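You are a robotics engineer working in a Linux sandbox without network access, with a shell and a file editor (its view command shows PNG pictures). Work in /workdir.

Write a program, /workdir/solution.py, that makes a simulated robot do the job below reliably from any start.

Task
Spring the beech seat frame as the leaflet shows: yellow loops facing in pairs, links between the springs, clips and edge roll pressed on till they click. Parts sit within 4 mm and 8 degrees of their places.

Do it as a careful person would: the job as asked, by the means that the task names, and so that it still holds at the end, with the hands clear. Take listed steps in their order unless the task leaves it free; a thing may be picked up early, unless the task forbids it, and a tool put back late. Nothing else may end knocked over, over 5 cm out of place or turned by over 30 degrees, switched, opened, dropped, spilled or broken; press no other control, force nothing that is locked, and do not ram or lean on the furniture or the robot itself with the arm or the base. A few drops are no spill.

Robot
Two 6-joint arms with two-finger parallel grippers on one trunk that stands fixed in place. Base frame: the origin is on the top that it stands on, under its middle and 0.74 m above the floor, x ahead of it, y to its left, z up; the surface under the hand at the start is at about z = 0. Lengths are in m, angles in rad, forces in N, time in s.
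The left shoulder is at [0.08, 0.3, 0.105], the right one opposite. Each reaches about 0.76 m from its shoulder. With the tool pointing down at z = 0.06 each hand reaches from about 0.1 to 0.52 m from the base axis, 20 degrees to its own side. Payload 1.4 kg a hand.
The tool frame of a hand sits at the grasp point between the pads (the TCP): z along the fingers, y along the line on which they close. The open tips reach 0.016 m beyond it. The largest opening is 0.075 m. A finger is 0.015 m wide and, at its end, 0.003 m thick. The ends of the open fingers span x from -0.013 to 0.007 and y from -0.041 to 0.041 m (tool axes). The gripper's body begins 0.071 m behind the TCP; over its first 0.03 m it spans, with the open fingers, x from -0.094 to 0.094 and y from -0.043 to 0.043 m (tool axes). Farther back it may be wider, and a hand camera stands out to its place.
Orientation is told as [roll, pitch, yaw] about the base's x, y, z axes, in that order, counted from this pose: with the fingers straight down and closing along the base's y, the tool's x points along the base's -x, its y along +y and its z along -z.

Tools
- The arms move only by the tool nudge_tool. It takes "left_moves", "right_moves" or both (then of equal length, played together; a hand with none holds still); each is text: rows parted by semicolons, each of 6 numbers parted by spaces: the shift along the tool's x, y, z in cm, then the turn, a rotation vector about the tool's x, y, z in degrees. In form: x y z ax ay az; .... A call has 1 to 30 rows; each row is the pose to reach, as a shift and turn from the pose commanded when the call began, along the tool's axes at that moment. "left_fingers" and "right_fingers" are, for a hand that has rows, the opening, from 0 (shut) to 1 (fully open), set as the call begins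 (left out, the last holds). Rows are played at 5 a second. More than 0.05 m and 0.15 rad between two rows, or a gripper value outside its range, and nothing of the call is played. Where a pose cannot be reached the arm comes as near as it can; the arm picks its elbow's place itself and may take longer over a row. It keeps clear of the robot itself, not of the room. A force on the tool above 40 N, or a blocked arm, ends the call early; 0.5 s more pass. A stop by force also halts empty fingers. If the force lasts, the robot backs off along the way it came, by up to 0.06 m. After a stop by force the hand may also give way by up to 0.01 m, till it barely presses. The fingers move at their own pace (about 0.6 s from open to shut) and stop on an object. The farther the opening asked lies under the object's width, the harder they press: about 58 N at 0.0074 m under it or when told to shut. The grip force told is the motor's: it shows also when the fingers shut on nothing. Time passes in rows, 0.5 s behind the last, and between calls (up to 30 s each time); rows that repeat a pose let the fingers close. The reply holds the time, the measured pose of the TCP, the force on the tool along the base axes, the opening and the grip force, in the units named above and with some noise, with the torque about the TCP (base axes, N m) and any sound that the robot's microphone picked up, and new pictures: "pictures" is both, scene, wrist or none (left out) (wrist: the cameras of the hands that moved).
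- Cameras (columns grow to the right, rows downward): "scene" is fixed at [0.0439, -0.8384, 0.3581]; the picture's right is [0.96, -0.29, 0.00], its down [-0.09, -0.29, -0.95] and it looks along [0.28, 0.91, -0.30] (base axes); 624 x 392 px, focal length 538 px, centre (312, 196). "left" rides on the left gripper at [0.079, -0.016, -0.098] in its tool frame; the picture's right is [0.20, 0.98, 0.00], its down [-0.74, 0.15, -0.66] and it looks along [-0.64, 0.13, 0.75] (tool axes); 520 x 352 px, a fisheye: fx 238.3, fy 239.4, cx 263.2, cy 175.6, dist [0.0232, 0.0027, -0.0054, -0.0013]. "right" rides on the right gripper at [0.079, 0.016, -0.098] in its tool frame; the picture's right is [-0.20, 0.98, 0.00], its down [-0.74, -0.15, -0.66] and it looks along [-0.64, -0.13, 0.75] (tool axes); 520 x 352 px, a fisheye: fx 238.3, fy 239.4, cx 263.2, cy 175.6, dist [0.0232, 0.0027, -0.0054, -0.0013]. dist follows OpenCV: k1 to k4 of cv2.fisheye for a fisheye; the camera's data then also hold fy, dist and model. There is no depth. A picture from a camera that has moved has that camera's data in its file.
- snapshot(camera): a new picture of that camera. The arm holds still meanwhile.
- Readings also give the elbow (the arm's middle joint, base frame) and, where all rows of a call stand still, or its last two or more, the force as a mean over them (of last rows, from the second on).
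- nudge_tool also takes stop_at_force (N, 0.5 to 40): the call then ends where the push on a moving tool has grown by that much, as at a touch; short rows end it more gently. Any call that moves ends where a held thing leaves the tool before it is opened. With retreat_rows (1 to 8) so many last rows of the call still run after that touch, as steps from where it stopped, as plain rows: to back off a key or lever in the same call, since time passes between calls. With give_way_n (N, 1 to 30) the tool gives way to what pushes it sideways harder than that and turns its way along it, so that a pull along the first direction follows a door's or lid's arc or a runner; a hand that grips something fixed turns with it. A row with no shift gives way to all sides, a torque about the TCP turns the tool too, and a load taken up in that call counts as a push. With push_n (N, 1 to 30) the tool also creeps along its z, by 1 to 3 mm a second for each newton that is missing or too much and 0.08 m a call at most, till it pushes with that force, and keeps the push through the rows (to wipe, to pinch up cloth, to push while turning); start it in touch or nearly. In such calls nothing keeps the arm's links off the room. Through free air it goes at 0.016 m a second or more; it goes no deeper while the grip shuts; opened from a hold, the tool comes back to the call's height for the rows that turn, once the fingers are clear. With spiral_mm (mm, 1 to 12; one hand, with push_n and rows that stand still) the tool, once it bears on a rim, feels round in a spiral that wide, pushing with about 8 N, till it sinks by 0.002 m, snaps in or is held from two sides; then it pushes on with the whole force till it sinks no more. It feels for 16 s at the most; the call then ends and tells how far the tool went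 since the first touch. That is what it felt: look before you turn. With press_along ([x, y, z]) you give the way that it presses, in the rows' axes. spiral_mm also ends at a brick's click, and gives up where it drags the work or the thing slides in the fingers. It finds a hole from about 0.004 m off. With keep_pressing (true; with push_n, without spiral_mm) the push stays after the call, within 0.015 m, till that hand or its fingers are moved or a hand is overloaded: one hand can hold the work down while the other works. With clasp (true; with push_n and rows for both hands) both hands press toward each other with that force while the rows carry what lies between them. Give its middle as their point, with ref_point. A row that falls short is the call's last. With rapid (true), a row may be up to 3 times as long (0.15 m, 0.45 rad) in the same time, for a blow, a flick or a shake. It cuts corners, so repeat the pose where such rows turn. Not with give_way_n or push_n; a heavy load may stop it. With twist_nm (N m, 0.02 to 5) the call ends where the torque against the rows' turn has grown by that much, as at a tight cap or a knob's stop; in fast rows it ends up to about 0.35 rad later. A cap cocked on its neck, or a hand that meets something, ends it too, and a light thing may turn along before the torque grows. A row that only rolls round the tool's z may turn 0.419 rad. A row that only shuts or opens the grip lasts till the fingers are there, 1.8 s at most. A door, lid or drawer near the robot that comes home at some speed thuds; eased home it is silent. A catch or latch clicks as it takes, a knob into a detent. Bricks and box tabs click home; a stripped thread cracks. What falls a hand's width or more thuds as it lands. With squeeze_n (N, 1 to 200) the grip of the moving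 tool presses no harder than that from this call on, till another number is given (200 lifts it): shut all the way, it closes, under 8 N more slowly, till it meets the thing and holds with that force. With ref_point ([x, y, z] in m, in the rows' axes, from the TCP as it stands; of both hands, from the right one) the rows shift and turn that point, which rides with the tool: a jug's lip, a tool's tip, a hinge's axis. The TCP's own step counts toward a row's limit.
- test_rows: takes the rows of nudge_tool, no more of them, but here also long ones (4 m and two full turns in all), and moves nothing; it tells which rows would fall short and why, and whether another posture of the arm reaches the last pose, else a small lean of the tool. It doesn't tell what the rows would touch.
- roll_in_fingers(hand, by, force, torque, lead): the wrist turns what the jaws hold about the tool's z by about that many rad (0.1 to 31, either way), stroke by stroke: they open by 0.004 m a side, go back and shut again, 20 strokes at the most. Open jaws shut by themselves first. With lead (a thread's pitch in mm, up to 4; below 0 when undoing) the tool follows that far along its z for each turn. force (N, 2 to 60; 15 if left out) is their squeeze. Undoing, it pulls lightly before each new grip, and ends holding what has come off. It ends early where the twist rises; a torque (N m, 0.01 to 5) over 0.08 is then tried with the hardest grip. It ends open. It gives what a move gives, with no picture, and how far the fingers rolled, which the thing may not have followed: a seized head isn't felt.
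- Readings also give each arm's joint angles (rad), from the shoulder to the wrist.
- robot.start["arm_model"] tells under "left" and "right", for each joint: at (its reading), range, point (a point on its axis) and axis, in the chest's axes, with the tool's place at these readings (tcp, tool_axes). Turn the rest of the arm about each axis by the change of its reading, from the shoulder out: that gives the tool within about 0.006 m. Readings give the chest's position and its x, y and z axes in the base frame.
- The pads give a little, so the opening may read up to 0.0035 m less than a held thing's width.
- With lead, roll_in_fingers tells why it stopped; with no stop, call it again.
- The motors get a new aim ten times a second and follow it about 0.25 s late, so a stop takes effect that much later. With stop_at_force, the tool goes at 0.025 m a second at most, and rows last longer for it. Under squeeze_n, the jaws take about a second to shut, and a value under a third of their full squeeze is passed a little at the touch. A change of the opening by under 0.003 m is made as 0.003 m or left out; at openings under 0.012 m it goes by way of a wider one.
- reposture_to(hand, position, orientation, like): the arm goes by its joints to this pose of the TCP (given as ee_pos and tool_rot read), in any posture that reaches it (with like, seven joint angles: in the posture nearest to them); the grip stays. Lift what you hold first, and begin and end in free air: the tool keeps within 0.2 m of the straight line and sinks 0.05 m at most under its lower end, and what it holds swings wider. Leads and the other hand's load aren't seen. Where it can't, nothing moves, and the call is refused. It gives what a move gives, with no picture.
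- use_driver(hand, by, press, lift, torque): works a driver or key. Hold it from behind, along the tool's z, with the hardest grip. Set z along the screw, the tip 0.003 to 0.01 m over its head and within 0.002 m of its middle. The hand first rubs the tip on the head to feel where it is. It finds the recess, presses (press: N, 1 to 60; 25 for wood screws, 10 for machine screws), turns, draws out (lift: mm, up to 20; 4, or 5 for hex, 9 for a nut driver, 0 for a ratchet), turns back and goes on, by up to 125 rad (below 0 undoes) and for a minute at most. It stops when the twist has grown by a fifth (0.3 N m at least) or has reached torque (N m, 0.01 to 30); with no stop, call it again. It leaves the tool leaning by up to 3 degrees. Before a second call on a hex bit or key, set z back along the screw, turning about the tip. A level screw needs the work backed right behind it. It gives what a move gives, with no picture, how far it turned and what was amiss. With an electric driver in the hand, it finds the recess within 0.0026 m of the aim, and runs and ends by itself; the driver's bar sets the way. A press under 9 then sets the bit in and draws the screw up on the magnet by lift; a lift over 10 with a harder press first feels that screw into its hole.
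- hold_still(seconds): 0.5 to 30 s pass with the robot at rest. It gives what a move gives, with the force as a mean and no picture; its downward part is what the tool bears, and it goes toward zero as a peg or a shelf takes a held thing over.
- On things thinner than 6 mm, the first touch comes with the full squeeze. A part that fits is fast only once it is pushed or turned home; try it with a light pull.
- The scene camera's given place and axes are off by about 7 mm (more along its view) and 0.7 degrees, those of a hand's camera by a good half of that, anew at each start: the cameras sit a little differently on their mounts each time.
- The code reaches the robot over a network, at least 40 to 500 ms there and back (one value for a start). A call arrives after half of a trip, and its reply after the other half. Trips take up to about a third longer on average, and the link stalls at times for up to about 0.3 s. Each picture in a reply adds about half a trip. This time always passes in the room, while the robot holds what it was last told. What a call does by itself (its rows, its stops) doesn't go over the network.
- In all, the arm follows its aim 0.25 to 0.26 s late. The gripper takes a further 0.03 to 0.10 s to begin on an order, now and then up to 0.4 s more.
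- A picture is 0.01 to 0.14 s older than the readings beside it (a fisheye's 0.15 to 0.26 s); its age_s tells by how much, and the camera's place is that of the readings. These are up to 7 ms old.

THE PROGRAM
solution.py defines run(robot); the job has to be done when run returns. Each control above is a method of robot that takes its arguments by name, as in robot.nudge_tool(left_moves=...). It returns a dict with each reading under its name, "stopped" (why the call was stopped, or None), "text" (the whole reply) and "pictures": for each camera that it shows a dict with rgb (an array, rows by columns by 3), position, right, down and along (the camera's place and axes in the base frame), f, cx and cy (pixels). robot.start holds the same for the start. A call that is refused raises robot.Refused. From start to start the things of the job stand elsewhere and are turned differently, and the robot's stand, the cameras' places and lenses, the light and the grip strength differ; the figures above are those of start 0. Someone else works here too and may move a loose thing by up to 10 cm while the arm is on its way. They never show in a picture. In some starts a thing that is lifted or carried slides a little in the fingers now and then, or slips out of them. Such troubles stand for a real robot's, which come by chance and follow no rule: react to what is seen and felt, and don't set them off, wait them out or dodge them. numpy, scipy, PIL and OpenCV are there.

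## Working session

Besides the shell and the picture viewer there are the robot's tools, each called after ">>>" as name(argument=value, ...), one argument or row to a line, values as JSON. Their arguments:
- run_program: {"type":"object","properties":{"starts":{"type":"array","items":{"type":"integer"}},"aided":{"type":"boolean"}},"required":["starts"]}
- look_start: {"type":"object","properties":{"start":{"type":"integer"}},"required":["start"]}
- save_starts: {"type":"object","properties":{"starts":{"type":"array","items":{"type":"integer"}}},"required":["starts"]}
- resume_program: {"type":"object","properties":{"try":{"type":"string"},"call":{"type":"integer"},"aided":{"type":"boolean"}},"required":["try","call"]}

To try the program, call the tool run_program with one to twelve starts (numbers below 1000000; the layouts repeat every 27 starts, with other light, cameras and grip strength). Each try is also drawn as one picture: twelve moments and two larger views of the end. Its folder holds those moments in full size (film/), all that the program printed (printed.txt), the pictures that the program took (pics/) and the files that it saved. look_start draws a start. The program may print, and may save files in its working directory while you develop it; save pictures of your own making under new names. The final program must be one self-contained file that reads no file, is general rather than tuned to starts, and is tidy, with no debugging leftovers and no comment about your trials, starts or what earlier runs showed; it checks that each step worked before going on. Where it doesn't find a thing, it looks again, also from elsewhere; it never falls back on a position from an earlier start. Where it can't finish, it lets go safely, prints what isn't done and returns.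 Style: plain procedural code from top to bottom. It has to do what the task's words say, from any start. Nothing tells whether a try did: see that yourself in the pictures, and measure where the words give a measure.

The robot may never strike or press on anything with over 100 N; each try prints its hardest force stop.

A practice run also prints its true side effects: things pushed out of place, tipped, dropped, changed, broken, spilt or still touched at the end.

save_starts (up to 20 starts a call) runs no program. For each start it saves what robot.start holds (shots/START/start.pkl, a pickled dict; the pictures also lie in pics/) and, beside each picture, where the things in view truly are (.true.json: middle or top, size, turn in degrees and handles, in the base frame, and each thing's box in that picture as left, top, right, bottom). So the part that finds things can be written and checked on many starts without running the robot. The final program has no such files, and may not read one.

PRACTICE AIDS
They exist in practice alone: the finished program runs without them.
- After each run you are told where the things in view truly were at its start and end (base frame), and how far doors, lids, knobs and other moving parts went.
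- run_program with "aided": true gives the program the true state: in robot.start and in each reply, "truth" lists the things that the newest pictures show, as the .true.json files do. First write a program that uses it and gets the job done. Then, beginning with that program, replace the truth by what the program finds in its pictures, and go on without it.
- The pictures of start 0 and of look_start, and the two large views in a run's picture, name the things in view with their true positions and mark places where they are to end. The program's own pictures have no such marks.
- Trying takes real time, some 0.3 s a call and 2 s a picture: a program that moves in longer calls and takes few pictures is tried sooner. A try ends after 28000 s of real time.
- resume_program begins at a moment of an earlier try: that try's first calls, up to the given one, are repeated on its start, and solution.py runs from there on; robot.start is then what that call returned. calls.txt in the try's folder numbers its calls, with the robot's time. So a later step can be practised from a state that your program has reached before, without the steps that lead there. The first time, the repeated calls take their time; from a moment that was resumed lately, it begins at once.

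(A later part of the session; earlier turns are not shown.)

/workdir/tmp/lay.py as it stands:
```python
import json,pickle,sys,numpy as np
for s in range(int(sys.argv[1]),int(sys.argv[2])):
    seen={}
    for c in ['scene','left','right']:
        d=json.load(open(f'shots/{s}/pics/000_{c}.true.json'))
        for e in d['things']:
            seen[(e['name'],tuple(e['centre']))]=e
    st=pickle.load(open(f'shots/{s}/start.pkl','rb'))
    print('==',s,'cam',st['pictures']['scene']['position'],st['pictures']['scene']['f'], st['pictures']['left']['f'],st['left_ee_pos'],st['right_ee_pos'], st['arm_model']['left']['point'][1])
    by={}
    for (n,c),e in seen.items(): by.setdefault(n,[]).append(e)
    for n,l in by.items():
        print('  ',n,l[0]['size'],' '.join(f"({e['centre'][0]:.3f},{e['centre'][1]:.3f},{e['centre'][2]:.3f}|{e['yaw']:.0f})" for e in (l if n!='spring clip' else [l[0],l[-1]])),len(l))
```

```bash
cd /workdir; python3 tmp/lay.py 20 30; cat > tmp/mont.py <<'E'
import sys,cv2,numpy as np
def mont(files,out,cols=2,scale=1.0):
    ims=[cv2.imread(f) if isinstance(f,str) else f for f in files]
    ims=[cv2.resize(i,None,fx=scale,fy=scale,interpolation=cv2.INTER_CUBIC if scale>1 else cv2.INTER_AREA) for i in ims]
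    h=max(i.shape[0] for i in ims); w=max(i.shape[1] for i in ims)
    rows=(len(ims)+cols-1)//cols
    M=np.zeros((rows*h,cols*w,3),np.uint8)
    for k,i in enumerate(ims):
        M[(k//cols)*h:(k//cols)*h+i.shape[0],(k%cols)*w:(k%cols)*w+i.shape[1]]=i
    cv2.imwrite(out,M)
if __name__=='__main__':
    mont(sys.argv[4:],sys.argv[1],int(sys.argv[2]),float(sys.argv[3]))
E
python3 tmp/mont.py tmp/m.png 3 1 shots/{0,2,3,4,6,7,9,15,17}/pics/000_scene.png
```

```text
== 20 cam [-0.5211  1.199   0.6383] 538.5 238.3 [0.3986, 0.2961, 0.1072] [0.3982, -0.2949, 0.1207] [0.08, 0.2998, 0.0]
   beech seat frame [0.32, 0.3, 0.044] (0.331,0.212,0.022|-173) 1
   zigzag spring [0.046, 0.227, 0.022] (0.101,0.529,0.010|7) (0.248,0.561,0.010|27) (0.374,0.600,0.010|1) (0.460,0.585,0.010|8) 4
   spring link [0.064, 0.018, 0.019] (0.353,-0.092,0.010|-98) (0.515,-0.133,0.010|72) (0.424,-0.071,0.010|133) (0.440,-0.232,0.010|-112) 4
   spring clip [0.016, 0.032, 0.026] (0.160,-0.071,0.019|-72) (0.241,-0.142,0.019|-72) 7
== 21 cam [-0.838  -1.1928  0.6949] 538.5 238.3 [0.3915, 0.2941, 0.1163] [0.401, -0.2942, 0.1201] [0.08, 0.2998, 0.0]
   beech seat frame [0.32, 0.3, 0.044] (0.339,0.043,0.022|-77) 1
   zigzag spring [0.046, 0.227, 0.022] (0.156,0.362,0.010|-178) (0.273,0.368,0.010|7) (0.390,0.377,0.010|-1) (0.515,0.407,0.010|-171) 4
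   spring link [0.064, 0.018, 0.019] (0.542,-0.260,0.010|-72) (0.364,-0.274,0.010|52) (0.467,-0.257,0.010|-74) (0.486,-0.372,0.010|-124) 4
   spring clip [0.016, 0.032, 0.026] (0.188,-0.300,0.019|-79) (0.260,-0.380,0.019|-79) 7
== 22 cam [-0.1251 -1.1035  0.4427] 538.5 238.3 [0.3979, 0.2944, 0.1158] [0.3989, -0.2952, 0.1206] [0.08, 0.2998, 0.0]
   beech seat frame [0.32, 0.3, 0.044] (0.359,0.123,0.022|-96) 1
   zigzag spring [0.046, 0.227, 0.022] (0.178,0.459,0.010|12) (0.331,0.478,0.010|-14) (0.428,0.507,0.010|-3) (0.505,0.491,0.010|4) 4
   spring link [0.064, 0.018, 0.019] (0.407,-0.148,0.010|-25) (0.392,-0.285,0.010|-91) (0.556,-0.185,0.010|-60) (0.483,-0.295,0.010|-110) 4
   spring clip [0.016, 0.032, 0.026] (0.213,-0.160,0.019|-79) (0.286,-0.239,0.019|-79) 7
== 23 cam [-1.0116  1.3025  0.5715] 538.5 238.3 [0.3989, 0.2943, 0.1155] [0.3993, -0.295, 0.121] [0.08, 0.2998, 0.0]
   beech seat frame [0.32, 0.3, 0.044] (0.308,0.186,0.022|-80) 1
   zigzag spring [0.046, 0.227, 0.022] (0.253,0.502,0.010|7) (0.348,0.507,0.010|-1) (0.426,0.536,0.010|-1) (0.498,0.550,0.010|0) 4
   spring link [0.064, 0.018, 0.019] (0.351,-0.108,0.010|-72) (0.392,-0.240,0.010|-55) (0.594,-0.121,0.010|-116) (0.512,-0.169,0.010|-75) 4
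   spring clip [0.016, 0.032, 0.026] (0.153,-0.125,0.019|-60) (0.271,-0.216,0.019|-60) 6
   edge roll [0.31, 0.026, 0.025] (0.388,-0.035,0.013|0) 1
== 24 cam [0.2015 1.2084 0.3531] 538.5 238.3 [0.3973, 0.295, 0.1158] [0.3994, -0.2946, 0.121] [0.08, 0.2998, 0.0]
   beech seat frame [0.32, 0.3, 0.044] (0.348,0.240,0.022|-90) 1
   zigzag spring [0.046, 0.227, 0.022] (0.178,0.573,0.010|0) (0.265,0.590,0.010|-5) (0.396,0.553,0.010|-20) (0.508,0.605,0.010|-1) 4
   spring link [0.064, 0.018, 0.019] (0.373,-0.067,0.010|-102) (0.423,-0.194,0.010|-61) (0.522,-0.032,0.010|-94) (0.542,-0.200,0.010|-109) 4
   spring clip [0.016, 0.032, 0.026] (0.194,-0.104,0.019|-79) (0.267,-0.183,0.019|-79) 7
== 25 cam [-0.8074 -1.126   0.7318] 538.5 238.3 [0.3973, 0.2948, 0.1282] [0.3947, -0.2947, 0.1279] [0.08, 0.2998, 0.0]
   beech seat frame [0.32, 0.3, 0.044] (0.416,0.112,0.022|-85) 1
   zigzag spring [0.046, 0.227, 0.022] (0.262,0.439,0.010|5) (0.353,0.420,0.010|1) (0.431,0.439,0.010|-2) (0.549,0.439,0.010|4) 4
   spring link [0.064, 0.018, 0.019] (0.433,-0.222,0.010|-80) (0.413,-0.342,0.010|-113) (0.591,-0.218,0.010|-93) (0.526,-0.254,0.010|75) 4
   spring clip [0.016, 0.032, 0.026] (0.262,-0.241,0.019|-83) (0.329,-0.326,0.019|-83) 7
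== 26 cam [-0.1375  0.9292  0.4048] 538.5 238.3 [0.3962, 0.2953, 0.1227] [0.3993, -0.2953, 0.1207] [0.08, 0.2998, 0.0]
   beech seat frame [0.32, 0.3, 0.044] (0.309,0.076,0.022|-84) 1
   zigzag spring [0.046, 0.227, 0.022] (0.199,0.403,0.010|-5) (0.284,0.400,0.010|4) (0.356,0.434,0.010|2) (0.439,0.406,0.010|7) 4
   spring link [0.064, 0.018, 0.019] (0.343,-0.262,0.010|-84) (0.367,-0.363,0.010|-59) (0.437,-0.249,0.010|-78) (0.497,-0.303,0.010|-85) 4
   spring clip [0.016, 0.032, 0.026] (0.165,-0.273,0.019|-69) (0.251,-0.338,0.019|-69) 7
== 27 cam [-0.6243  1.0745  0.488 ] 538.5 238.3 [0.3986, 0.2949, 0.1255] [0.3973, -0.2943, 0.1251] [0.08, 0.2998, 0.0]
   beech seat frame [0.32, 0.3, 0.044] (0.320,0.131,0.022|102) 1
   zigzag spring [0.046, 0.227, 0.022] (0.255,0.474,0.010|-8) (0.339,0.472,0.010|0) (0.431,0.491,0.010|-179) (0.503,0.458,0.010|-2) 4
   spring link [0.064, 0.018, 0.019] (0.356,-0.218,0.010|-91) (0.413,-0.170,0.010|-102) (0.471,-0.177,0.010|-76) (0.548,-0.210,0.010|174) 4
   spring clip [0.016, 0.032, 0.026] (0.242,-0.203,0.019|-91) (0.296,-0.296,0.019|-91) 7
== 28 cam [0.0741 1.1856 0.3617] 535.9 238.3 [0.3987, 0.2946, 0.1158] [0.398, -0.2952, 0.1209] [0.08, 0.2998, 0.0]
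   beech seat frame [0.32, 0.3, 0.044] (0.319,0.194,0.022|0) 1
   zigzag spring [0.046, 0.227, 0.022] (0.142,0.558,0.010|-28) (0.318,0.569,0.010|-30) (0.435,0.607,0.010|0) (0.557,0.591,0.010|-5) 4
   spring link [0.064, 0.018, 0.019] (0.427,-0.071,0.010|103) (0.443,-0.211,0.010|-123) (0.566,-0.114,0.010|27) (0.489,-0.097,0.010|-86) 4
   spring clip [0.016, 0.032, 0.026] (0.209,-0.061,0.019|-79) (0.282,-0.140,0.019|-79) 7
== 29 cam [0.0235 0.2279 1.1339] 381.7 238.3 [0.3986, 0.2946, 0.122] [0.3956, -0.2948, 0.1249] [0.08, 0.2998, 0.0]
   beech seat frame [0.32, 0.3, 0.044] (0.357,0.053,0.022|-91) 1
   zigzag spring [0.046, 0.227, 0.022] (0.216,0.365,0.010|-7) (0.303,0.374,0.010|2) (0.393,0.375,0.010|-9) (0.484,0.408,0.010|2) 4
   spring link [0.064, 0.018, 0.019] (0.399,-0.253,0.010|-60) (0.345,-0.400,0.010|41) (0.478,-0.305,0.010|117) (0.542,-0.280,0.010|-53) 4
   spring clip [0.016, 0.032, 0.026] (0.190,-0.272,0.019|-89) (0.248,-0.363,0.019|-89) 7
```

View /workdir/tmp/m.png

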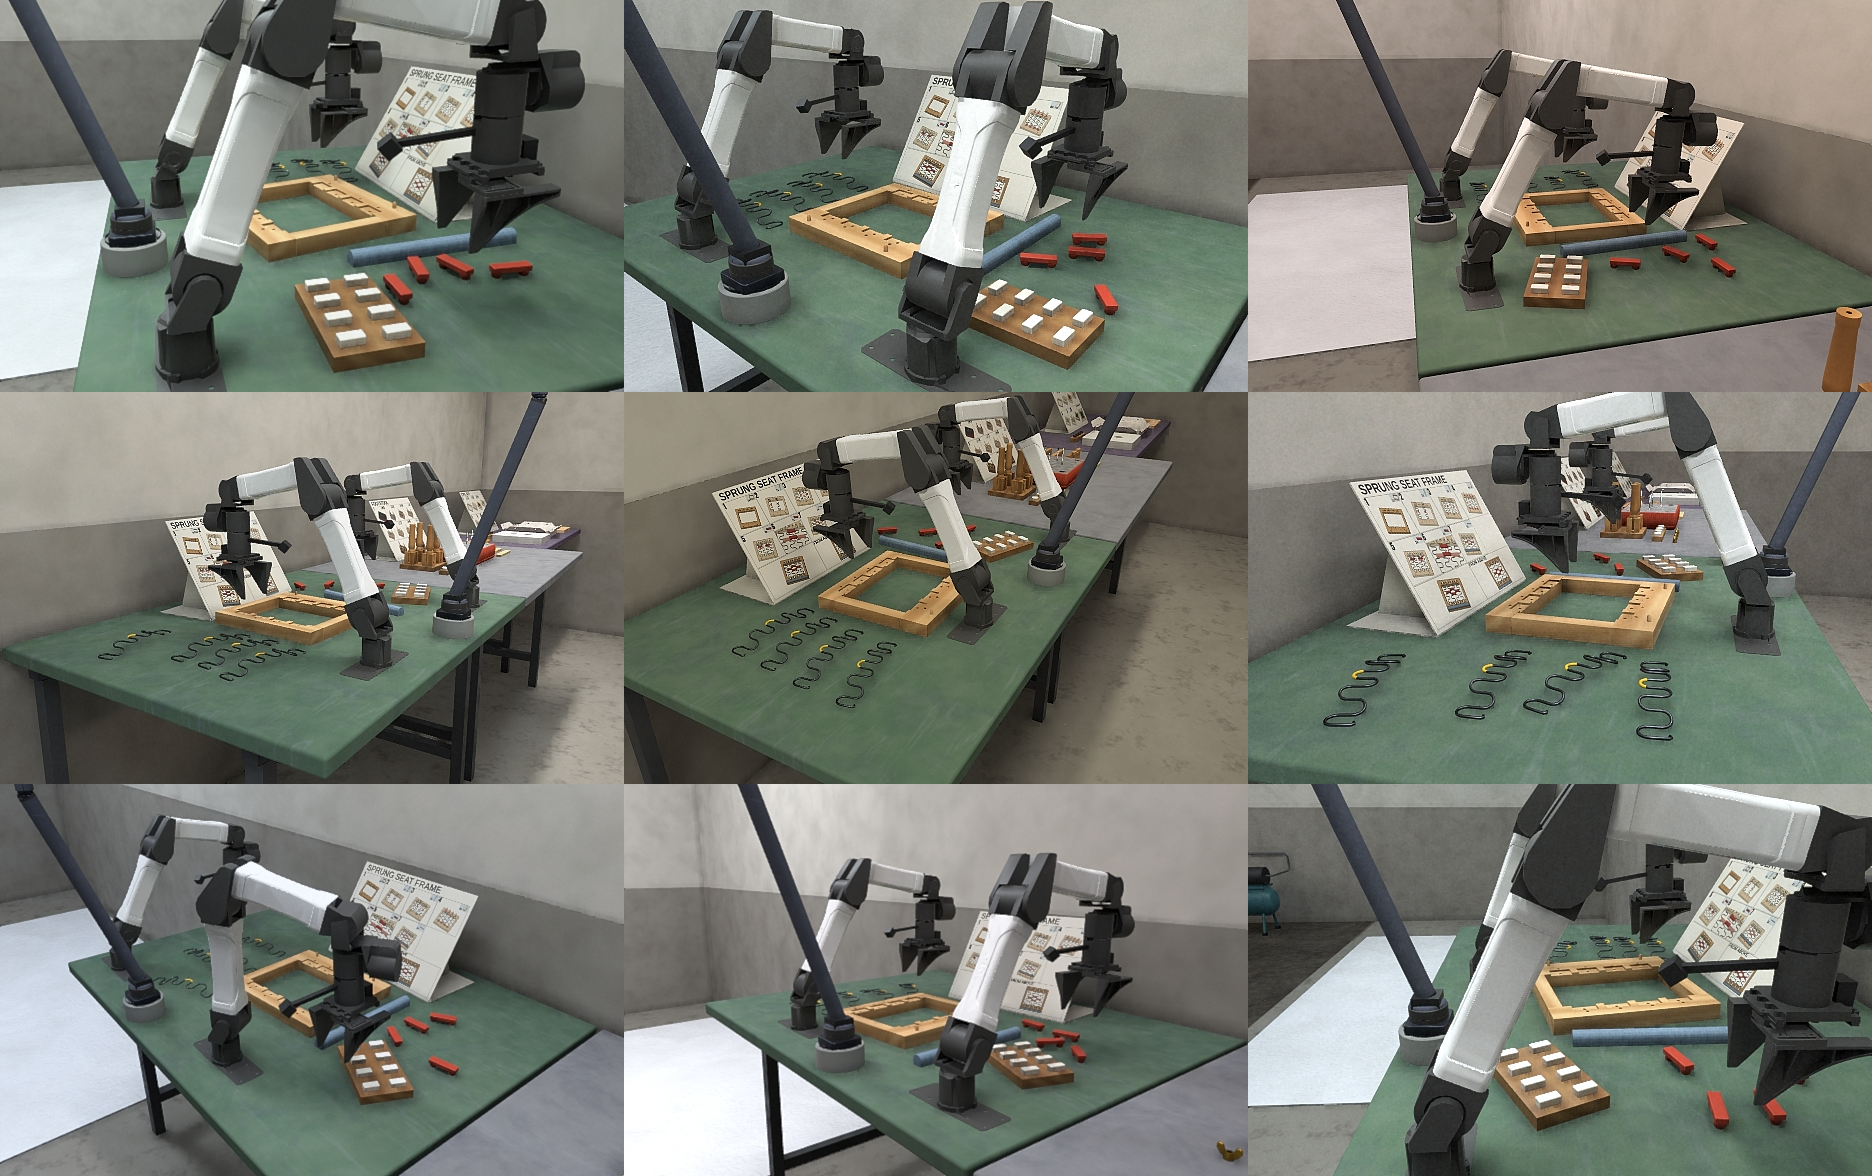

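```bash
mkdir -p /workdir/dev; cd /workdir; cat > dev/lib0.py <<'E'
import numpy as np, pickle, json, time
from scipy.spatial.transform import Rotation as Rot
R0=np.diag([-1.,1,-1])
def rpy2R(r): return Rot.from_euler('xyz',r).as_matrix()@R0
def rv(v): return Rot.from_rotvec(v).as_matrix()
def logR(R): return Rot.from_matrix(R).as_rotvec()
class B:
    def __init__(s,robot):
        s.r=robot; s.last=robot.start; s.log=[]
        s.cmd={h:s.meas(h) for h in('left','right')}
    def meas(s,h): return np.array(s.last[h+'_ee_pos']),rpy2R(s.last[h+'_tool_rot'])
    def rows(s,h,p,R,step=0.04,astep=0.12,hold=0):
        p0,Rc=s.cmd[h]; d=Rc.T@(np.array(p)-p0); w=logR(Rc.T@R)
        n=max(1,int(np.ceil(max(np.linalg.norm(d)/step,np.linalg.norm(w)/astep))))
        return d,w,n
    def move(s,h,p,R,step=0.04,astep=0.12,hold=0,**kw):
        while True:
            d,w,n=s.rows(h,p,R,step,astep); m=min(n,30-hold)
            rows=[np.r_[d*k/n*100,np.degrees(w*k/n)] for k in range(1,m+1)]
            rows+= [rows[-1]]*hold
            txt='; '.join(' '.join('%.4f'%x for x in r) for r in rows)
            s.last=s.r.nudge_tool(**{h+'_moves':txt},**kw)
            p0,Rc=s.cmd[h]; s.cmd[h]=(p0+Rc@d*m/n,Rc@rv(w*m/n))
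            pm,Rm=s.meas(h)
            print(h,'t=%.1f'%s.last['time'],'cmd',np.round(s.cmd[h][0],4),'err mm',np.round((pm-s.cmd[h][0])*1000,1),'deg',np.round(np.degrees(logR(Rm@s.cmd[h][1].T)),1),'F',s.last[h+'_force'],'w',s.last[h+'_grip_width'],s.last['stopped'])
            if s.last['stopped'] or m==n: return s.last
    def snap(s,cam,name):
        r=s.r.snapshot(camera=cam); s.log.append((name,cam,r,s.last)); return r
    def save(s,f='log.pkl'): pickle.dump(s.log,open(f,'wb'))
def toolR(yaw,lean=0,lean_dir=None):
    """degrees; lean>0 points fingers toward lean_dir"""
    if lean_dir is None: lean_dir=yaw
    a=np.radians(lean_dir)
    return rv(np.radians(lean)*np.array([np.sin(a),-np.cos(a),0]))@rv([0,0,np.radians(yaw)])@R0
E
cat dev/lib0.py > solution.py; cat >> solution.py <<'E'
def run(robot):
    b=B(robot)
    print(robot.start.get('truth'))
    for i,(p,yaw,lean) in enumerate([((0.42,0.25,0.25),-10,30),((0.45,0.20,0.25),0,35),((0.50,0.27,0.22),10,30),((0.50,0.15,0.22),10,30),((0.50,0.2,0.14),10,25)]):
        r=b.move('left',p,toolR(yaw,lean),left_fingers=1.0)
        r=b.snap('left','leaf%d'%i)
        if i==0: print(r.keys()); print(r['text']); print(b.last['text'])
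    b.save()
E
```

```text
(no output)
```

>>> run_program(
  starts=[0],
  aided=true,
)

```text
start 0: the program ran to its end; ended at 7 s after 10 calls; force stops 0; side effects: none; picture: runs/004_start0/film.png
truly, at the start (base frame, m): beech seat frame middle [0.32, 0.131, 0.022], turned 102.0 degrees; zigzag spring middle [0.255, 0.474, 0.01], turned -8.0 degrees; zigzag spring middle [0.339, 0.472, 0.01], turned 0.0 degrees; zigzag spring middle [0.431, 0.491, 0.01], turned -179.0 degrees; zigzag spring middle [0.503, 0.458, 0.01], turned -2.0 degrees; spring link middle [0.356, -0.218, 0.01], turned -91.0 degrees; spring link middle [0.413, -0.17, 0.01], turned -102.0 degrees; spring link middle [0.471, -0.177, 0.01], turned -76.0 degrees; spring link middle [0.548, -0.21, 0.01], turned 174.0 degrees; spring clip middle [0.242, -0.203, 0.019], turned -91.0 degrees; spring clip middle [0.241, -0.249, 0.019], turned -91.0 degrees; spring clip middle [0.24, -0.295, 0.019], turned -91.0 degrees; spring clip middle [0.24, -0.341, 0.019], turned -91.0 degrees; spring clip middle [0.298, -0.204, 0.019], turned -91.0 degrees; spring clip middle [0.297, -0.25, 0.019], turned -91.0 degrees; spring clip middle [0.296, -0.296, 0.019], turned -91.0 degrees
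truly, at the end (base frame, m): beech seat frame middle [0.32, 0.131, 0.022], turned 102.0 degrees; zigzag spring middle [0.339, 0.472, 0.01], turned 0.0 degrees; zigzag spring middle [0.431, 0.491, 0.01], turned -179.0 degrees; zigzag spring middle [0.503, 0.458, 0.01], turned -2.0 degrees; spring link middle [0.356, -0.218, 0.01], turned -91.0 degrees; spring link middle [0.413, -0.17, 0.01], turned -102.0 degrees; spring link middle [0.471, -0.177, 0.01], turned -76.0 degrees; spring link middle [0.548, -0.21, 0.01], turned 174.0 degrees; spring clip middle [0.242, -0.203, 0.019], turned -91.0 degrees; spring clip middle [0.241, -0.249, 0.019], turned -91.0 degrees; spring clip middle [0.24, -0.295, 0.019], turned -91.0 degrees; spring clip middle [0.24, -0.341, 0.019], turned -91.0 degrees; spring clip middle [0.298, -0.204, 0.019], turned -91.0 degrees; spring clip middle [0.297, -0.25, 0.019], turned -91.0 degrees; spring clip middle [0.296, -0.296, 0.019], turned -91.0 degrees; spring clip middle [0.296, -0.342, 0.019], turned -91.0 degrees
, 'centre': [0.548, -0.21, 0.01], 'size': [0.064, 0.018, 0.019], 'yaw': 174.0, 'tilt': 0, 'foot_top_z': [0.0, 0.019]}, {'name': 'spring clip', 'centre': [0.242, -0.203, 0.019], 'size': [0.016, 0.032, 0.026], 'yaw': -91.0, 'tilt': 0, 'foot_top_z': [0.006, 0.032]}, {'name': 'spring clip', 'centre': [0.241, -0.249, 0.019], 'size': [0.016, 0.032, 0.026], 'yaw': -91.0, 'tilt': 0, 'foot_top_z': [0.006, 0.032]}, {'name': 'spring clip', 'centre': [0.24, -0.295, 0.019], 'size': [0.016, 0.032, 0.026], 'yaw': -91.0, 'tilt': 0, 'foot_top_z': [0.006, 0.032]}, {'name': 'spring clip', 'centre': [0.24, -0.341, 0.019], 'size': [0.016, 0.032, 0.026], 'yaw': -91.0, 'tilt': 0, 'foot_top_z': [0.006, 0.032]}, {'name': 'spring clip', 'centre': [0.298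, -0.204, 0.019], 'size': [0.016, 0.032, 0.026], 'yaw': -91.0, 'tilt': 0, 'foot_top_z': [0.006, 0.032]}, {'name': 'spring clip', 'centre': [0.297, -0.25, 0.019], 'size': [0.016, 0.032, 0.026], 'yaw': -91.0, 'tilt': 0, 'foot_top_z': [0.006, 0.032]}, {'name': 'spring clip', 'centre': [0.296, -0.296, 0.019], 'size': [0.016, 0.032, 0.026], 'yaw': -91.0, 'tilt': 0, 'foot_top_z': [0.006, 0.032]}]
left t=1.6 cmd [0.42 0.25 0.25] err mm [-2.5  4.5 -6.1] deg [0.4 2.  0.7] F [-4.7, 1.1, -6.0] w 0.0749 None
dict_keys(['stopped', 'text', 'taken', 'truth', 'pictures'])
taken
time: 1.6
left_ee_pos: [0.4175, 0.2545, 0.2439]
left_tool_rot: [0.002, -0.488, -0.164]
left_force: [-4.7, 1.1, -6.0]
left_torque: [0.01, -0.02, 0.03]
left_grip_width: 0.0749
left_grip_force: 0.1
left_joint angles: [0.124, 0.152, 0.0, 1.206, 1.297, 1.553, -0.037]
left_elbow: [0.119, 0.2931, 0.3659]
right_ee_pos: [0.3969, -0.2938, 0.125]
right_tool_rot: [0.012, 0.038, -0.003]
right_force: [0.5, 0.1, 1.0]
right_torque: [-0.02, 0.02, 0.02]
right_grip_width: 0.0749
right_grip_force: 0.1
right_joint angles: [0.01, 0.469, 0.0, 1.251, 1.461, 1.557, 0.012]
right_elbow: [0.199, -0.2989, 0.3409]
left joints allow a turn about the tool's z of: [2.094, -2.094]
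chest position: [-0.0, -0.0, 0.1051]
chest axes: [[1.0, 0.0, 0.0], [0.0, 1.0, 0.0], [0.0, 0.0, 1.0]]
left t=2.8 cmd [0.45 0.2  0.25] err mm [-4.3  3.   0.5] deg [ 0.   1.  -0.3] F [0.2, 0.3, 0.8] w 0.0749 None
left t=4.1 cmd [0.5  0.27 0.22] err mm [0.4 1.1 5. ] deg [ 0.2 -0.7  0.1] F [-9.5, 0.8, -6.9] w 0.0749 None
left t=5.7 cmd [0.5  0.15 0.22] err mm [ 0.3 -0.4  5.1] deg [-0.7 -0.7 -0.7] F [-10.5, 5.7, -7.9] w 0.0749 None
left t=7.0 cmd [0.5  0.2  0.14] err mm [-1.6  1.4 -4.4] deg [0.6 1.  0.3] F [0.1, -1.3, -1.3] w 0.0749 None
```

```bash
cd /workdir; ls -R runs/004_start0 | head -60; cat runs/004_start0/calls.txt | cut -c1-200; python3 tmp/mont.py tmp/m.png 2 1.7 runs/004_start0/pics/*left.png
```

```text
runs/004_start0:
calls.txt
film
film.png
log.pkl
pics
printed.txt
solution.py

runs/004_start0/film:
00_0s.png
01_0s.png
02_0s.png
03_6s.png
04_6s.png
05_6s.png
06_6s.png
07_6s.png
08_6s.png
09_7s.png
10_7s.png
11_7s.png

runs/004_start0/pics:
000_left.json
000_left.png
000_right.json
000_right.png
000_scene.json
000_scene.png
002_left.json
002_left.png
004_left.json
004_left.png
006_left.json
006_left.png
009_left.json
009_left.png
011_left.json
011_left.png
1 1.6 s nudge_tool
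2 1.6 s snapshot
3 2.8 s nudge_tool
4 2.9 s snapshot
5 4.1 s nudge_tool
6 4.1 s snapshot
7 5.7 s nudge_tool
8 5.8 s snapshot
9 7.0 s nudge_tool
10 7.0 s snapshot
```

View /workdir/tmp/m.png

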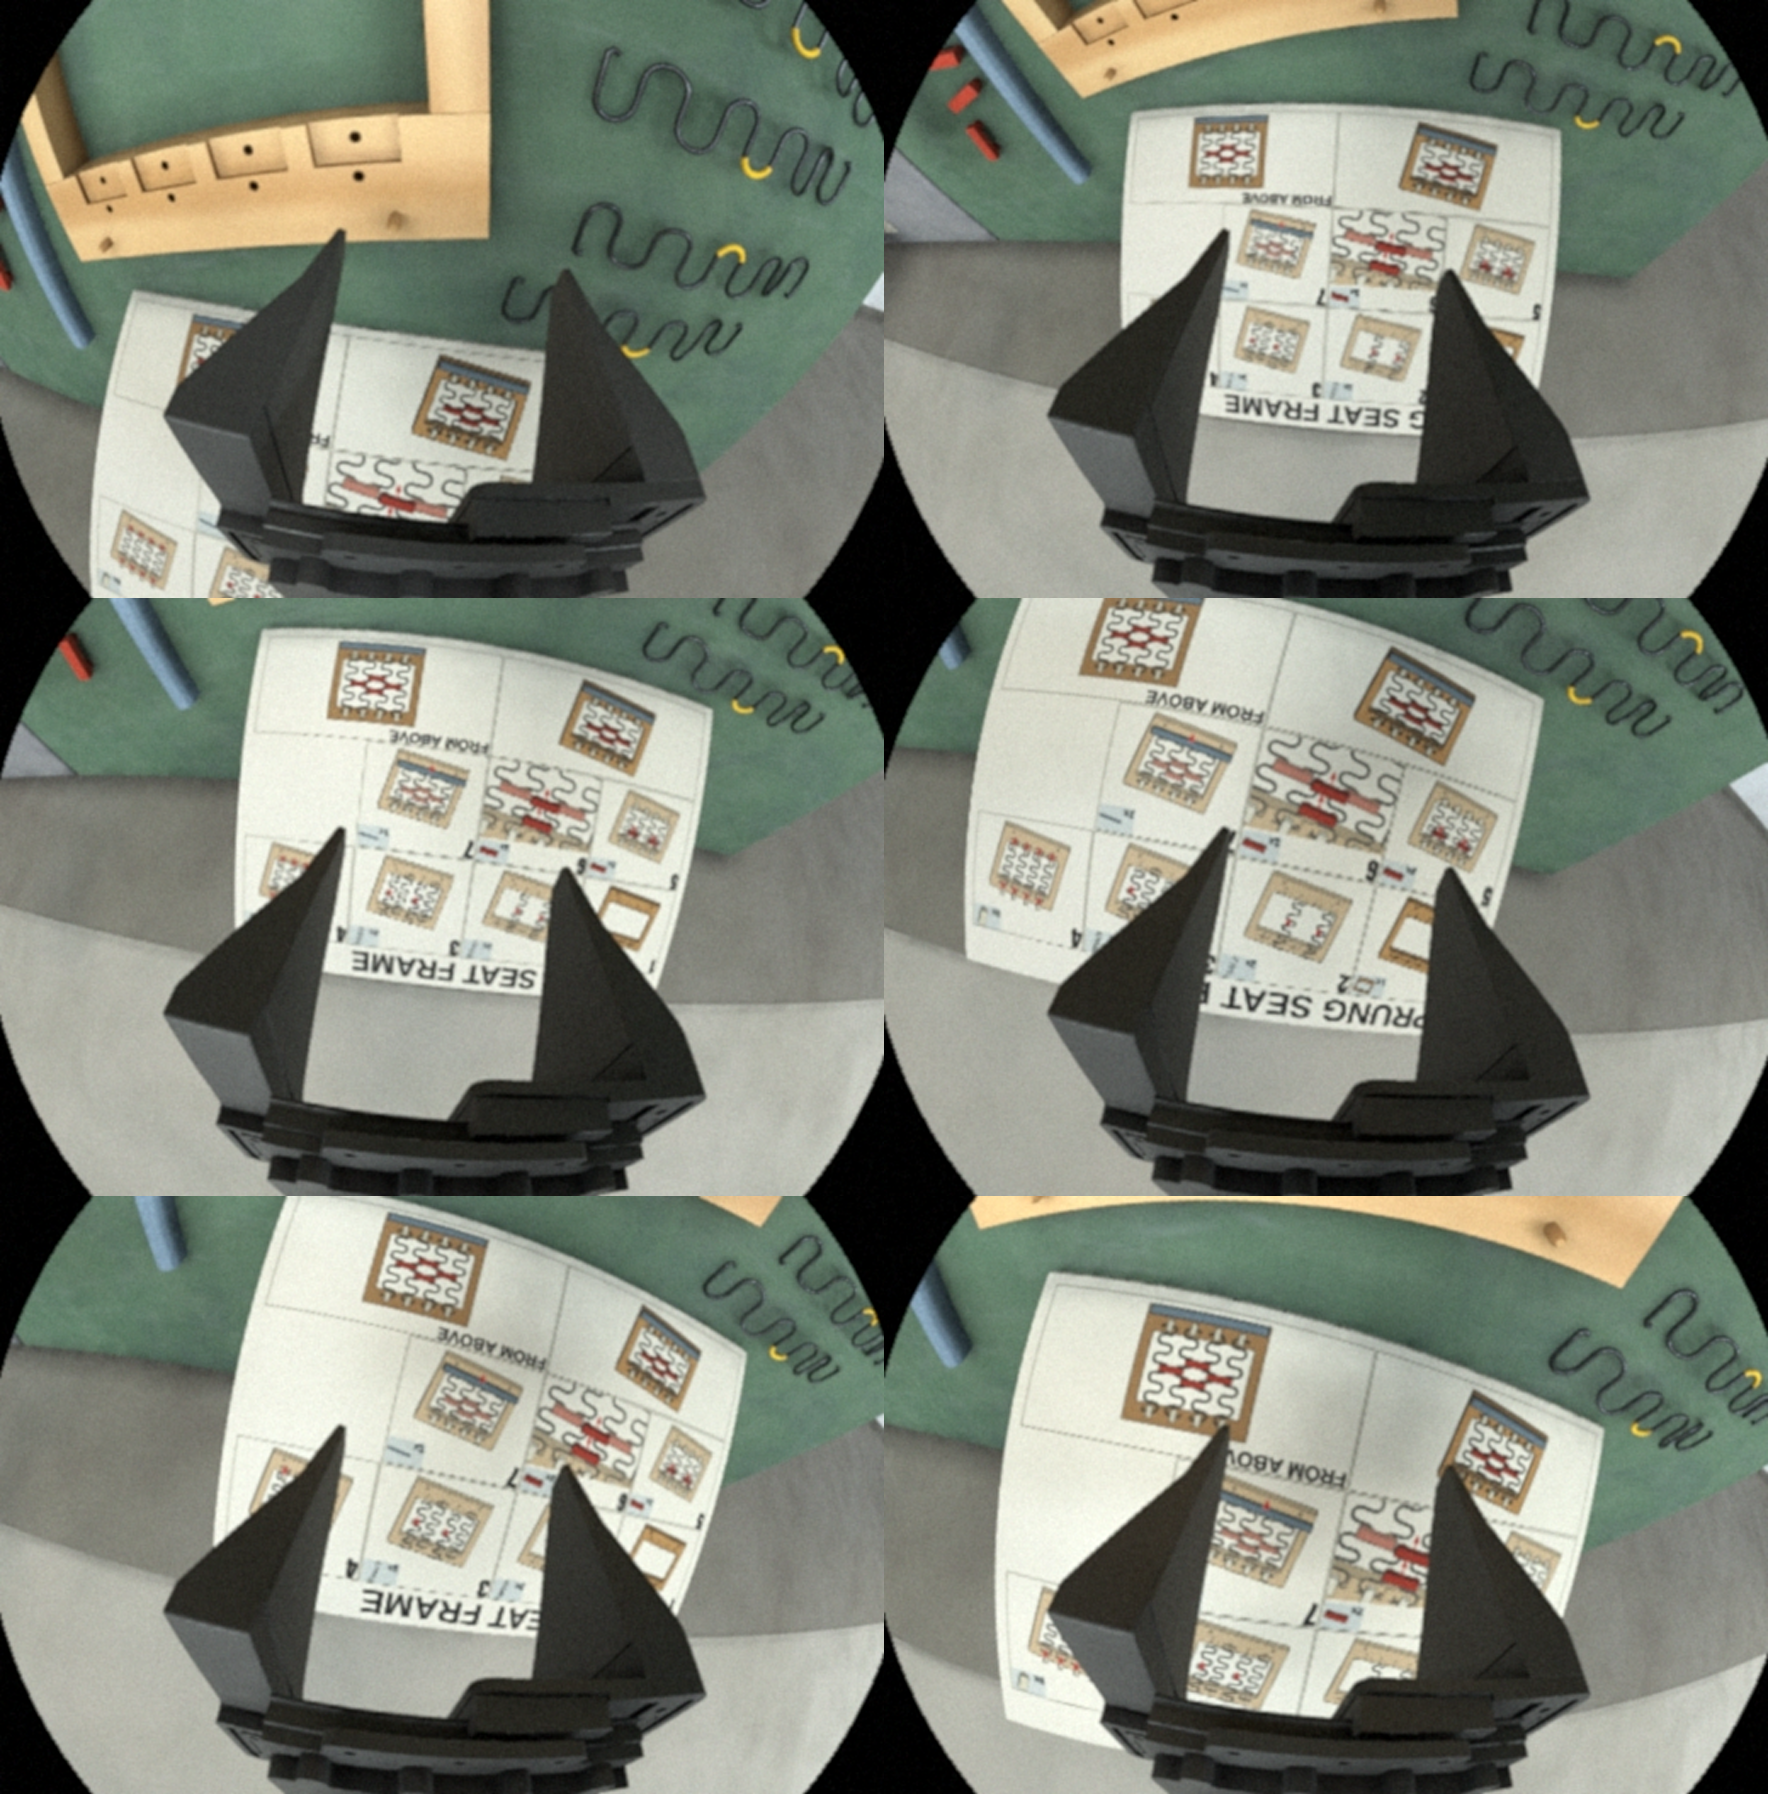

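```bash
cd /workdir; cat > dev/cam.py <<'E'
import numpy as np, cv2, json, pickle
def camR(p): 
    M=np.array([p['right'],p['down'],p['along']],float).T
    u,_,vt=np.linalg.svd(M); return u@vt
def proj_c(p,X):
    X=np.asarray(X,float)
    if 'dist' not in p: return np.stack([p['f']*X[...,0]/X[...,2]+p['cx'],p['f']*X[...,1]/X[...,2]+p['cy']],-1)
    r=np.hypot(X[...,0],X[...,1]); th=np.arctan2(r,X[...,2]); k=p['dist']; t2=th*th
    td=th*(1+t2*(k[0]+t2*(k[1]+t2*(k[2]+t2*k[3])))); s=td/np.maximum(r,1e-9)
    return np.stack([p['f']*X[...,0]*s+p['cx'],p['fy']*X[...,1]*s+p['cy']],-1)
def proj(p,X): return proj_c(p,(np.asarray(X)-np.array(p['position']))@camR(p))
def ray_c(p,uv):
    uv=np.asarray(uv,float); x=(uv[...,0]-p['cx'])/p['f']; y=(uv[...,1]-p['cy'])/p.get('fy',p['f'])
    if 'dist' not in p:
        d=np.stack([x,y,np.ones_like(x)],-1); return d/np.linalg.norm(d,axis=-1,keepdims=True)
    td=np.hypot(x,y); th=td.copy(); k=p['dist']
    for _ in range(8):
        t2=th*th; th=td/(1+t2*(k[0]+t2*(k[1]+t2*(k[2]+t2*k[3]))))
    s=np.sin(th)/np.maximum(td,1e-9); return np.stack([x*s,y*s,np.cos(th)],-1)
def ray(p,uv): return ray_c(p,uv)@camR(p).T
def tri(obs):
    A=np.zeros((3,3)); b=np.zeros(3)
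    for p,uv in obs:
        d=ray(p,uv); M=np.eye(3)-np.outer(d,d); A+=M; b+=M@np.array(p['position'])
    return np.linalg.solve(A,b)
def ortho(p,o,ex,ey,w,h,res,interp=cv2.INTER_CUBIC):
    u,v=np.meshgrid(np.arange(int(w/res))*res,np.arange(int(h/res))*res)
    X=np.array(o)+u[...,None]*np.array(ex)+v[...,None]*np.array(ey)
    uv=proj(p,X).astype(np.float32)
    return cv2.remap(np.ascontiguousarray(p['rgb']),uv[...,0],uv[...,1],interp)
def loadpic(f):
    p=json.load(open(f[:-4]+'.json')); p['rgb']=cv2.imread(f)[...,::-1].copy(); return p
E
cat > tmp/a.py <<'E'
import sys; sys.path.insert(0,'dev')
from cam import *
P=[loadpic(f'runs/004_start0/pics/{n:03d}_left.png') for n in (2,4,6,9,11)]
s=1.7
def px(x,y): return ((x%884)/s,(y%598)/s)
BR=tri([(P[0],px(1131,113)),(P[1],px(262,629)),(P[4],px(1050,1273))])
BL=tri([(P[0],px(1560,129)),(P[1],px(712,709)),(P[2],px(1543,697)),(P[3],px(746,1352)),(P[4],px(1603,1430))])
TR=tri([(P[2],px(966,957)),(P[4],px(1006,1716))])
print(BR,BL,TR,np.linalg.norm(BR-BL),np.linalg.norm(TR-BR))
E
python3 tmp/a.py
```

```text
[0.56746576 0.02532025 0.00399539] [0.53584184 0.4466606  0.00677528] [0.71927353 0.03509651 0.27013328] 0.4225346030893708 0.3065461674658867
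```

```bash
cd /workdir; cat dev/lib0.py > solution.py; cat >> solution.py <<'E'
def run(robot):
    b=B(robot)
    BR=np.array([0.5675,0.0253,0.004]); BL=np.array([0.5358,0.4467,0.006]); TR=np.array([0.7193,0.0351,0.2701])
    ex=(BR-BL)/np.linalg.norm(BR-BL); ey=(TR-BR)/np.linalg.norm(TR-BR); n=np.cross(ex,ey)
    if n[0]>0: n=-n
    b.move('left',(0.42,0.3,0.25),toolR(4,35))
    R=toolR(4,42)
    for i,(u,v) in enumerate([(0.06,0.22),(0.16,0.22),(0.26,0.22),(0.36,0.22),(0.26,0.14),(0.16,0.14),(0.06,0.14),(0.11,0.055),(0.31,0.055)]):
        c=BL+u*ex+v*ey+n*0.158
        if v<0.1: 
            R=toolR(4,28); c=BL+u*ex+v*ey+0.158*(n*0.96+ey*0.28)
        p=c-R@np.array([0.079,-0.016,-0.098])
        r=b.move('left',p,R,hold=2)
        r=b.snap('left','leaf%d'%i)
    b.move('left',(0.42,0.3,0.25),toolR(4,35))
    b.save()
E
```

```text
(no output)
```

>>> run_program(
  starts=[27,54,81],
  aided=true,
)

```text
start 27: the program ran to its end; ended at 23 s after 20 calls; force stops 0; side effects: none; picture: runs/005_start27/film.png
truly, at the start (base frame, m): beech seat frame middle [0.32, 0.131, 0.022], turned 102.0 degrees; zigzag spring middle [0.255, 0.474, 0.01], turned -8.0 degrees; zigzag spring middle [0.339, 0.472, 0.01], turned 0.0 degrees; zigzag spring middle [0.431, 0.491, 0.01], turned -179.0 degrees; zigzag spring middle [0.503, 0.458, 0.01], turned -2.0 degrees; spring link middle [0.356, -0.218, 0.01], turned -91.0 degrees; spring link middle [0.413, -0.17, 0.01], turned -102.0 degrees; spring link middle [0.471, -0.177, 0.01], turned -76.0 degrees; spring link middle [0.548, -0.21, 0.01], turned 174.0 degrees; spring clip middle [0.242, -0.203, 0.019], turned -91.0 degrees; spring clip middle [0.241, -0.249, 0.019], turned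 -91.0 degrees; spring clip middle [0.24, -0.295, 0.019], turned -91.0 degrees; spring clip middle [0.24, -0.341, 0.019], turned -91.0 degrees; spring clip middle [0.298, -0.204, 0.019], turned -91.0 degrees; spring clip middle [0.297, -0.25, 0.019], turned -91.0 degrees; spring clip middle [0.296, -0.296, 0.019], turned -91.0 degrees
truly, at the end (base frame, m): beech seat frame middle [0.32, 0.131, 0.022], turned 102.0 degrees; zigzag spring middle [0.255, 0.474, 0.01], turned -8.0 degrees; zigzag spring middle [0.339, 0.472, 0.01], turned 0.0 degrees; zigzag spring middle [0.431, 0.491, 0.01], turned -179.0 degrees; zigzag spring middle [0.503, 0.458, 0.01], turned -2.0 degrees; spring link middle [0.356, -0.218, 0.01], turned -91.0 degrees; spring link middle [0.413, -0.17, 0.01], turned -102.0 degrees; spring link middle [0.471, -0.177, 0.01], turned -76.0 degrees; spring clip middle [0.242, -0.203, 0.019], turned -91.0 degrees; spring clip middle [0.241, -0.249, 0.019], turned -91.0 degrees; spring clip middle [0.24, -0.295, 0.019], turned -91.0 degrees; spring clip middle [0.24, -0.341, 0.019], turned -91.0 degrees; spring clip middle [0.298, -0.204, 0.019], turned -91.0 degrees; spring clip middle [0.297, -0.25, 0.019], turned -91.0 degrees; spring clip middle [0.296, -0.296, 0.019], turned -91.0 degrees; spring clip middle [0.296, -0.342, 0.019], turned -91.0 degrees
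left t=2.0 cmd [0.42 0.3  0.25] err mm [ 0.5  0.  -2.7] deg [-0.3  1.2 -0.6] F [6.3, 0.1, 4.7] w 0.0749 None
left t=3.8 cmd [0.6354 0.4079 0.2552] err mm [-71.8 -36.2   2.2] deg [0.1 1.5 0.4] F [-4.9, -1.4, -1.9] w 0.0749 None
left t=5.9 cmd [0.6429 0.3082 0.2547] err mm [-73.8 -37.5   1.9] deg [-0.5  1.3 -0.7] F [-2.8, 1.4, 0.9] w 0.0749 None
left t=7.2 cmd [0.6504 0.2084 0.2542] err mm [-81.3  62.3   2.4] deg [-0.5  1.3 -0.6] F [-2.1, 0.3, 0.3] w 0.0749 None
left t=8.5 cmd [0.6579 0.1087 0.2537] err mm [-89.7 140.8  -0. ] deg [-0.5  1.5 -0.6] F [-1.0, 0.4, 0.5] w 0.0749 None
left t=10.9 cmd [0.6107 0.2059 0.1848] err mm [-92.  142.8  -8.6] deg [-0.   3.3  0.3] F [5.8, -0.4, 2.2] w 0.0749 None
left t=13.0 cmd [0.6032 0.3056 0.1852] err mm [-92.8 141.5   4.2] deg [0.5 1.2 0.4] F [-3.5, -1.4, -1.8] w 0.0749 None
left t=15.2 cmd [0.5957 0.4053 0.1857] err mm [-91.8 141.8   0.5] deg [0.6 1.6 0.4] F [-5.6, -4.7, -3.2] w 0.0749 None
left t=17.3 cmd [0.5763 0.354  0.1175] err mm [-91.3 141.8  -3.1] deg [-0.2  1.4 -0.6] F [2.9, 1.4, 1.3] w 0.0749 None
left t=19.9 cmd [0.5913 0.1546 0.1165] err mm [-95.  140.2  -6.9] deg [-0.6  3.3 -0.6] F [0.4, 0.7, -0.5] w 0.0749 None
left t=22.4 cmd [0.42 0.3  0.25] err mm [-87.5 142.1  -2.2] deg [-0.3  3.1  0.3] F [0.6, -0.7, -3.4] w 0.0749 None

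start 54: the program ran to its end; ended at 24 s after 20 calls; force stops 0; side effects: none; picture: runs/005_start54/film.png
truly, at the start (base frame, m): beech seat frame middle [0.32, 0.131, 0.022], turned 102.0 degrees; zigzag spring middle [0.255, 0.474, 0.01], turned -8.0 degrees; zigzag spring middle [0.339, 0.472, 0.01], turned 0.0 degrees; zigzag spring middle [0.431, 0.491, 0.01], turned -179.0 degrees; zigzag spring middle [0.503, 0.458, 0.01], turned -2.0 degrees; spring link middle [0.356, -0.218, 0.01], turned -91.0 degrees; spring link middle [0.413, -0.17, 0.01], turned -102.0 degrees; spring link middle [0.471, -0.177, 0.01], turned -76.0 degrees; spring link middle [0.548, -0.21, 0.01], turned 174.0 degrees; spring clip middle [0.242, -0.203, 0.019], turned -91.0 degrees; spring clip middle [0.241, -0.249, 0.019], turned -91.0 degrees; spring clip middle [0.24, -0.295, 0.019], turned -91.0 degrees; spring clip middle [0.24, -0.341, 0.019], turned -91.0 degrees; spring clip middle [0.298, -0.204, 0.019], turned -91.0 degrees; spring clip middle [0.297, -0.25, 0.019], turned -91.0 degrees; spring clip middle [0.296, -0.296, 0.019], turned -91.0 degrees
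truly, at the end (base frame, m): beech seat frame middle [0.32, 0.131, 0.022], turned 102.0 degrees; zigzag spring middle [0.255, 0.474, 0.01], turned -8.0 degrees; zigzag spring middle [0.339, 0.472, 0.01], turned 0.0 degrees; zigzag spring middle [0.431, 0.491, 0.01], turned -179.0 degrees; zigzag spring middle [0.503, 0.458, 0.01], turned -2.0 degrees; spring link middle [0.356, -0.218, 0.01], turned -91.0 degrees; spring link middle [0.413, -0.17, 0.01], turned -102.0 degrees; spring link middle [0.471, -0.177, 0.01], turned -76.0 degrees; spring clip middle [0.242, -0.203, 0.019], turned -91.0 degrees; spring clip middle [0.241, -0.249, 0.019], turned -91.0 degrees; spring clip middle [0.24, -0.295, 0.019], turned -91.0 degrees; spring clip middle [0.24, -0.341, 0.019], turned -91.0 degrees; spring clip middle [0.298, -0.204, 0.019], turned -91.0 degrees; spring clip middle [0.297, -0.25, 0.019], turned -91.0 degrees; spring clip middle [0.296, -0.296, 0.019], turned -91.0 degrees; spring clip middle [0.296, -0.342, 0.019], turned -91.0 degrees
left t=1.9 cmd [0.42 0.3  0.25] err mm [-0.4 -0.8 -2.5] deg [-0.4  0.9 -0.4] F [0.8, -0.3, 0.1] w 0.0749 None
left t=3.7 cmd [0.6354 0.4079 0.2552] err mm [-71.3 -36.4   0.6] deg [0.1 1.7 0.3] F [-2.4, -0.3, -1.4] w 0.0749 None
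left t=6.0 cmd [0.6429 0.3082 0.2547] err mm [-73.  -36.9   3.4] deg [-0.6  0.9 -0.7] F [-1.6, 0.9, 0.1] w 0.0749 None
left t=7.5 cmd [0.6504 0.2084 0.2542] err mm [-80.5  62.9   3.9] deg [-0.6  0.9 -0.7] F [-2.0, -0.1, 0.5] w 0.0749 None
left t=9.0 cmd [0.6579 0.1087 0.2537] err mm [-88.3 142.1   0.3] deg [-0.5  1.3 -0.5] F [-1.4, -0.2, 1.1] w 0.0749 None
left t=11.6 cmd [0.6107 0.2059 0.1848] err mm [-89.3 141.4  -8.4] deg [-0.2  2.9  0.4] F [6.1, 1.0, 2.0] w 0.0749 None
left t=13.9 cmd [0.6032 0.3056 0.1852] err mm [-89.1 142.7   0.6] deg [0.3 0.8 0.5] F [-4.1, -2.2, -2.3] w 0.0749 None
left t=16.2 cmd [0.5957 0.4053 0.1857] err mm [-90.5 141.6   1.2] deg [0.5 1.1 0.4] F [-6.1, -4.4, -3.8] w 0.0749 None
left t=18.5 cmd [0.5763 0.354  0.1175] err mm [-88.2 142.    3.2] deg [-0.   0.6 -0.2] F [-0.2, -0.2, 0.2] w 0.0749 None
left t=21.4 cmd [0.5913 0.1546 0.1165] err mm [-93.8 139.5  -8.5] deg [-0.6  2.9 -0.5] F [0.8, -0.3, -1.7] w 0.0749 None
left t=24.1 cmd [0.42 0.3  0.25] err mm [-85.2 143.7  -3.4] deg [-0.2  2.5  0.3] F [0.6, -1.5, -3.7] w 0.0749 None

start 81: the program ran to its end; ended at 18 s after 20 calls; force stops 0; side effects: none; picture: runs/005_start81/film.png
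truly, at the start (base frame, m): beech seat frame middle [0.32, 0.131, 0.022], turned 102.0 degrees; zigzag spring middle [0.255, 0.474, 0.01], turned -8.0 degrees; zigzag spring middle [0.339, 0.472, 0.01], turned 0.0 degrees; zigzag spring middle [0.431, 0.491, 0.01], turned -179.0 degrees; zigzag spring middle [0.503, 0.458, 0.01], turned -2.0 degrees; spring link middle [0.356, -0.218, 0.01], turned -91.0 degrees; spring link middle [0.413, -0.17, 0.01], turned -102.0 degrees; spring link middle [0.471, -0.177, 0.01], turned -76.0 degrees; spring link middle [0.548, -0.21, 0.01], turned 174.0 degrees; spring clip middle [0.242, -0.203, 0.019], turned -91.0 degrees; spring clip middle [0.241, -0.249, 0.019], turned -91.0 degrees; spring clip middle [0.24, -0.295, 0.019], turned -91.0 degrees; spring clip middle [0.24, -0.341, 0.019], turned -91.0 degrees; spring clip middle [0.298, -0.204, 0.019], turned -91.0 degrees; spring clip middle [0.297, -0.25, 0.019], turned -91.0 degrees; spring clip middle [0.296, -0.296, 0.019], turned -91.0 degrees
truly, at the end (base frame, m): beech seat frame middle [0.32, 0.131, 0.022], turned 102.0 degrees; zigzag spring middle [0.339, 0.472, 0.01], turned 0.0 degrees; zigzag spring middle [0.431, 0.491, 0.01], turned -179.0 degrees; zigzag spring middle [0.503, 0.458, 0.01], turned -2.0 degrees; spring link middle [0.356, -0.218, 0.01], turned -91.0 degrees; spring link middle [0.413, -0.17, 0.01], turned -102.0 degrees; spring link middle [0.471, -0.177, 0.01], turned -76.0 degrees; spring link middle [0.548, -0.21, 0.01], turned 174.0 degrees; spring clip middle [0.242, -0.203, 0.019], turned -91.0 degrees; spring clip middle [0.241, -0.249, 0.019], turned -91.0 degrees; spring clip middle [0.24, -0.295, 0.019], turned -91.0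 degrees; spring clip middle [0.24, -0.341, 0.019], turned -91.0 degrees; spring clip middle [0.298, -0.204, 0.019], turned -91.0 degrees; spring clip middle [0.297, -0.25, 0.019], turned -91.0 degrees; spring clip middle [0.296, -0.296, 0.019], turned -91.0 degrees; spring clip middle [0.296, -0.342, 0.019], turned -91.0 degrees
left t=1.8 cmd [0.42 0.3  0.25] err mm [-0.8 -1.2 -4.2] deg [-0.4  1.4 -0.3] F [0.9, 1.0, -0.3] w 0.0749 None
left t=3.4 cmd [0.6354 0.4079 0.2552] err mm [-70.8 -36.8   2.1] deg [0.  1.3 0.5] F [-5.8, -1.4, -2.0] w 0.0749 None
left t=5.0 cmd [0.6429 0.3082 0.2547] err mm [-72.4 -35.6  -0.9] deg [-0.5  1.6 -0.8] F [-0.3, -0.4, 0.4] w 0.0749 None
left t=5.9 cmd [0.6504 0.2084 0.2542] err mm [-79.9  64.2  -0.4] deg [-0.5  1.6 -0.8] F [-1.2, 0.6, 0.2] w 0.0749 None
left t=6.7 cmd [0.6579 0.1087 0.2537] err mm [-88.3 154.9   0.3] deg [-0.5  1.5 -0.4] F [-1.8, 1.0, -2.0] w 0.0749 None
left t=8.6 cmd [0.6107 0.2059 0.1848] err mm [-91.7 152.7  -9.1] deg [-0.2  3.4  0.4] F [6.0, 1.0, 1.9] w 0.0749 None
left t=10.3 cmd [0.6032 0.3056 0.1852] err mm [-9.360e+01  1.532e+02  1.000e-01] deg [0.3 1.4 0.5] F [-5.5, -3.2, -3.5] w 0.0749 None
left t=11.9 cmd [0.5957 0.4053 0.1857] err mm [-92.6 154.1   1.6] deg [0.3 1.6 0.4] F [-5.2, -4.6, -4.6] w 0.0749 None
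left t=13.7 cmd [0.5763 0.354  0.1175] err mm [-94.6 153.5  -6.6] deg [-0.6  2.5 -0.5] F [4.7, 4.2, 1.8] w 0.0749 None
left t=15.9 cmd [0.5913 0.1546 0.1165] err mm [-96.  150.1  -5.6] deg [-0.4  3.4 -0.6] F [-0.7, -0.1, -1.7] w 0.0749 None
left t=18.0 cmd [0.42 0.3  0.25] err mm [-85.  155.8  -1.3] deg [-0.5  3.2  0.7] F [-1.7, -2.4, -5.9] w 0.0749 None
```

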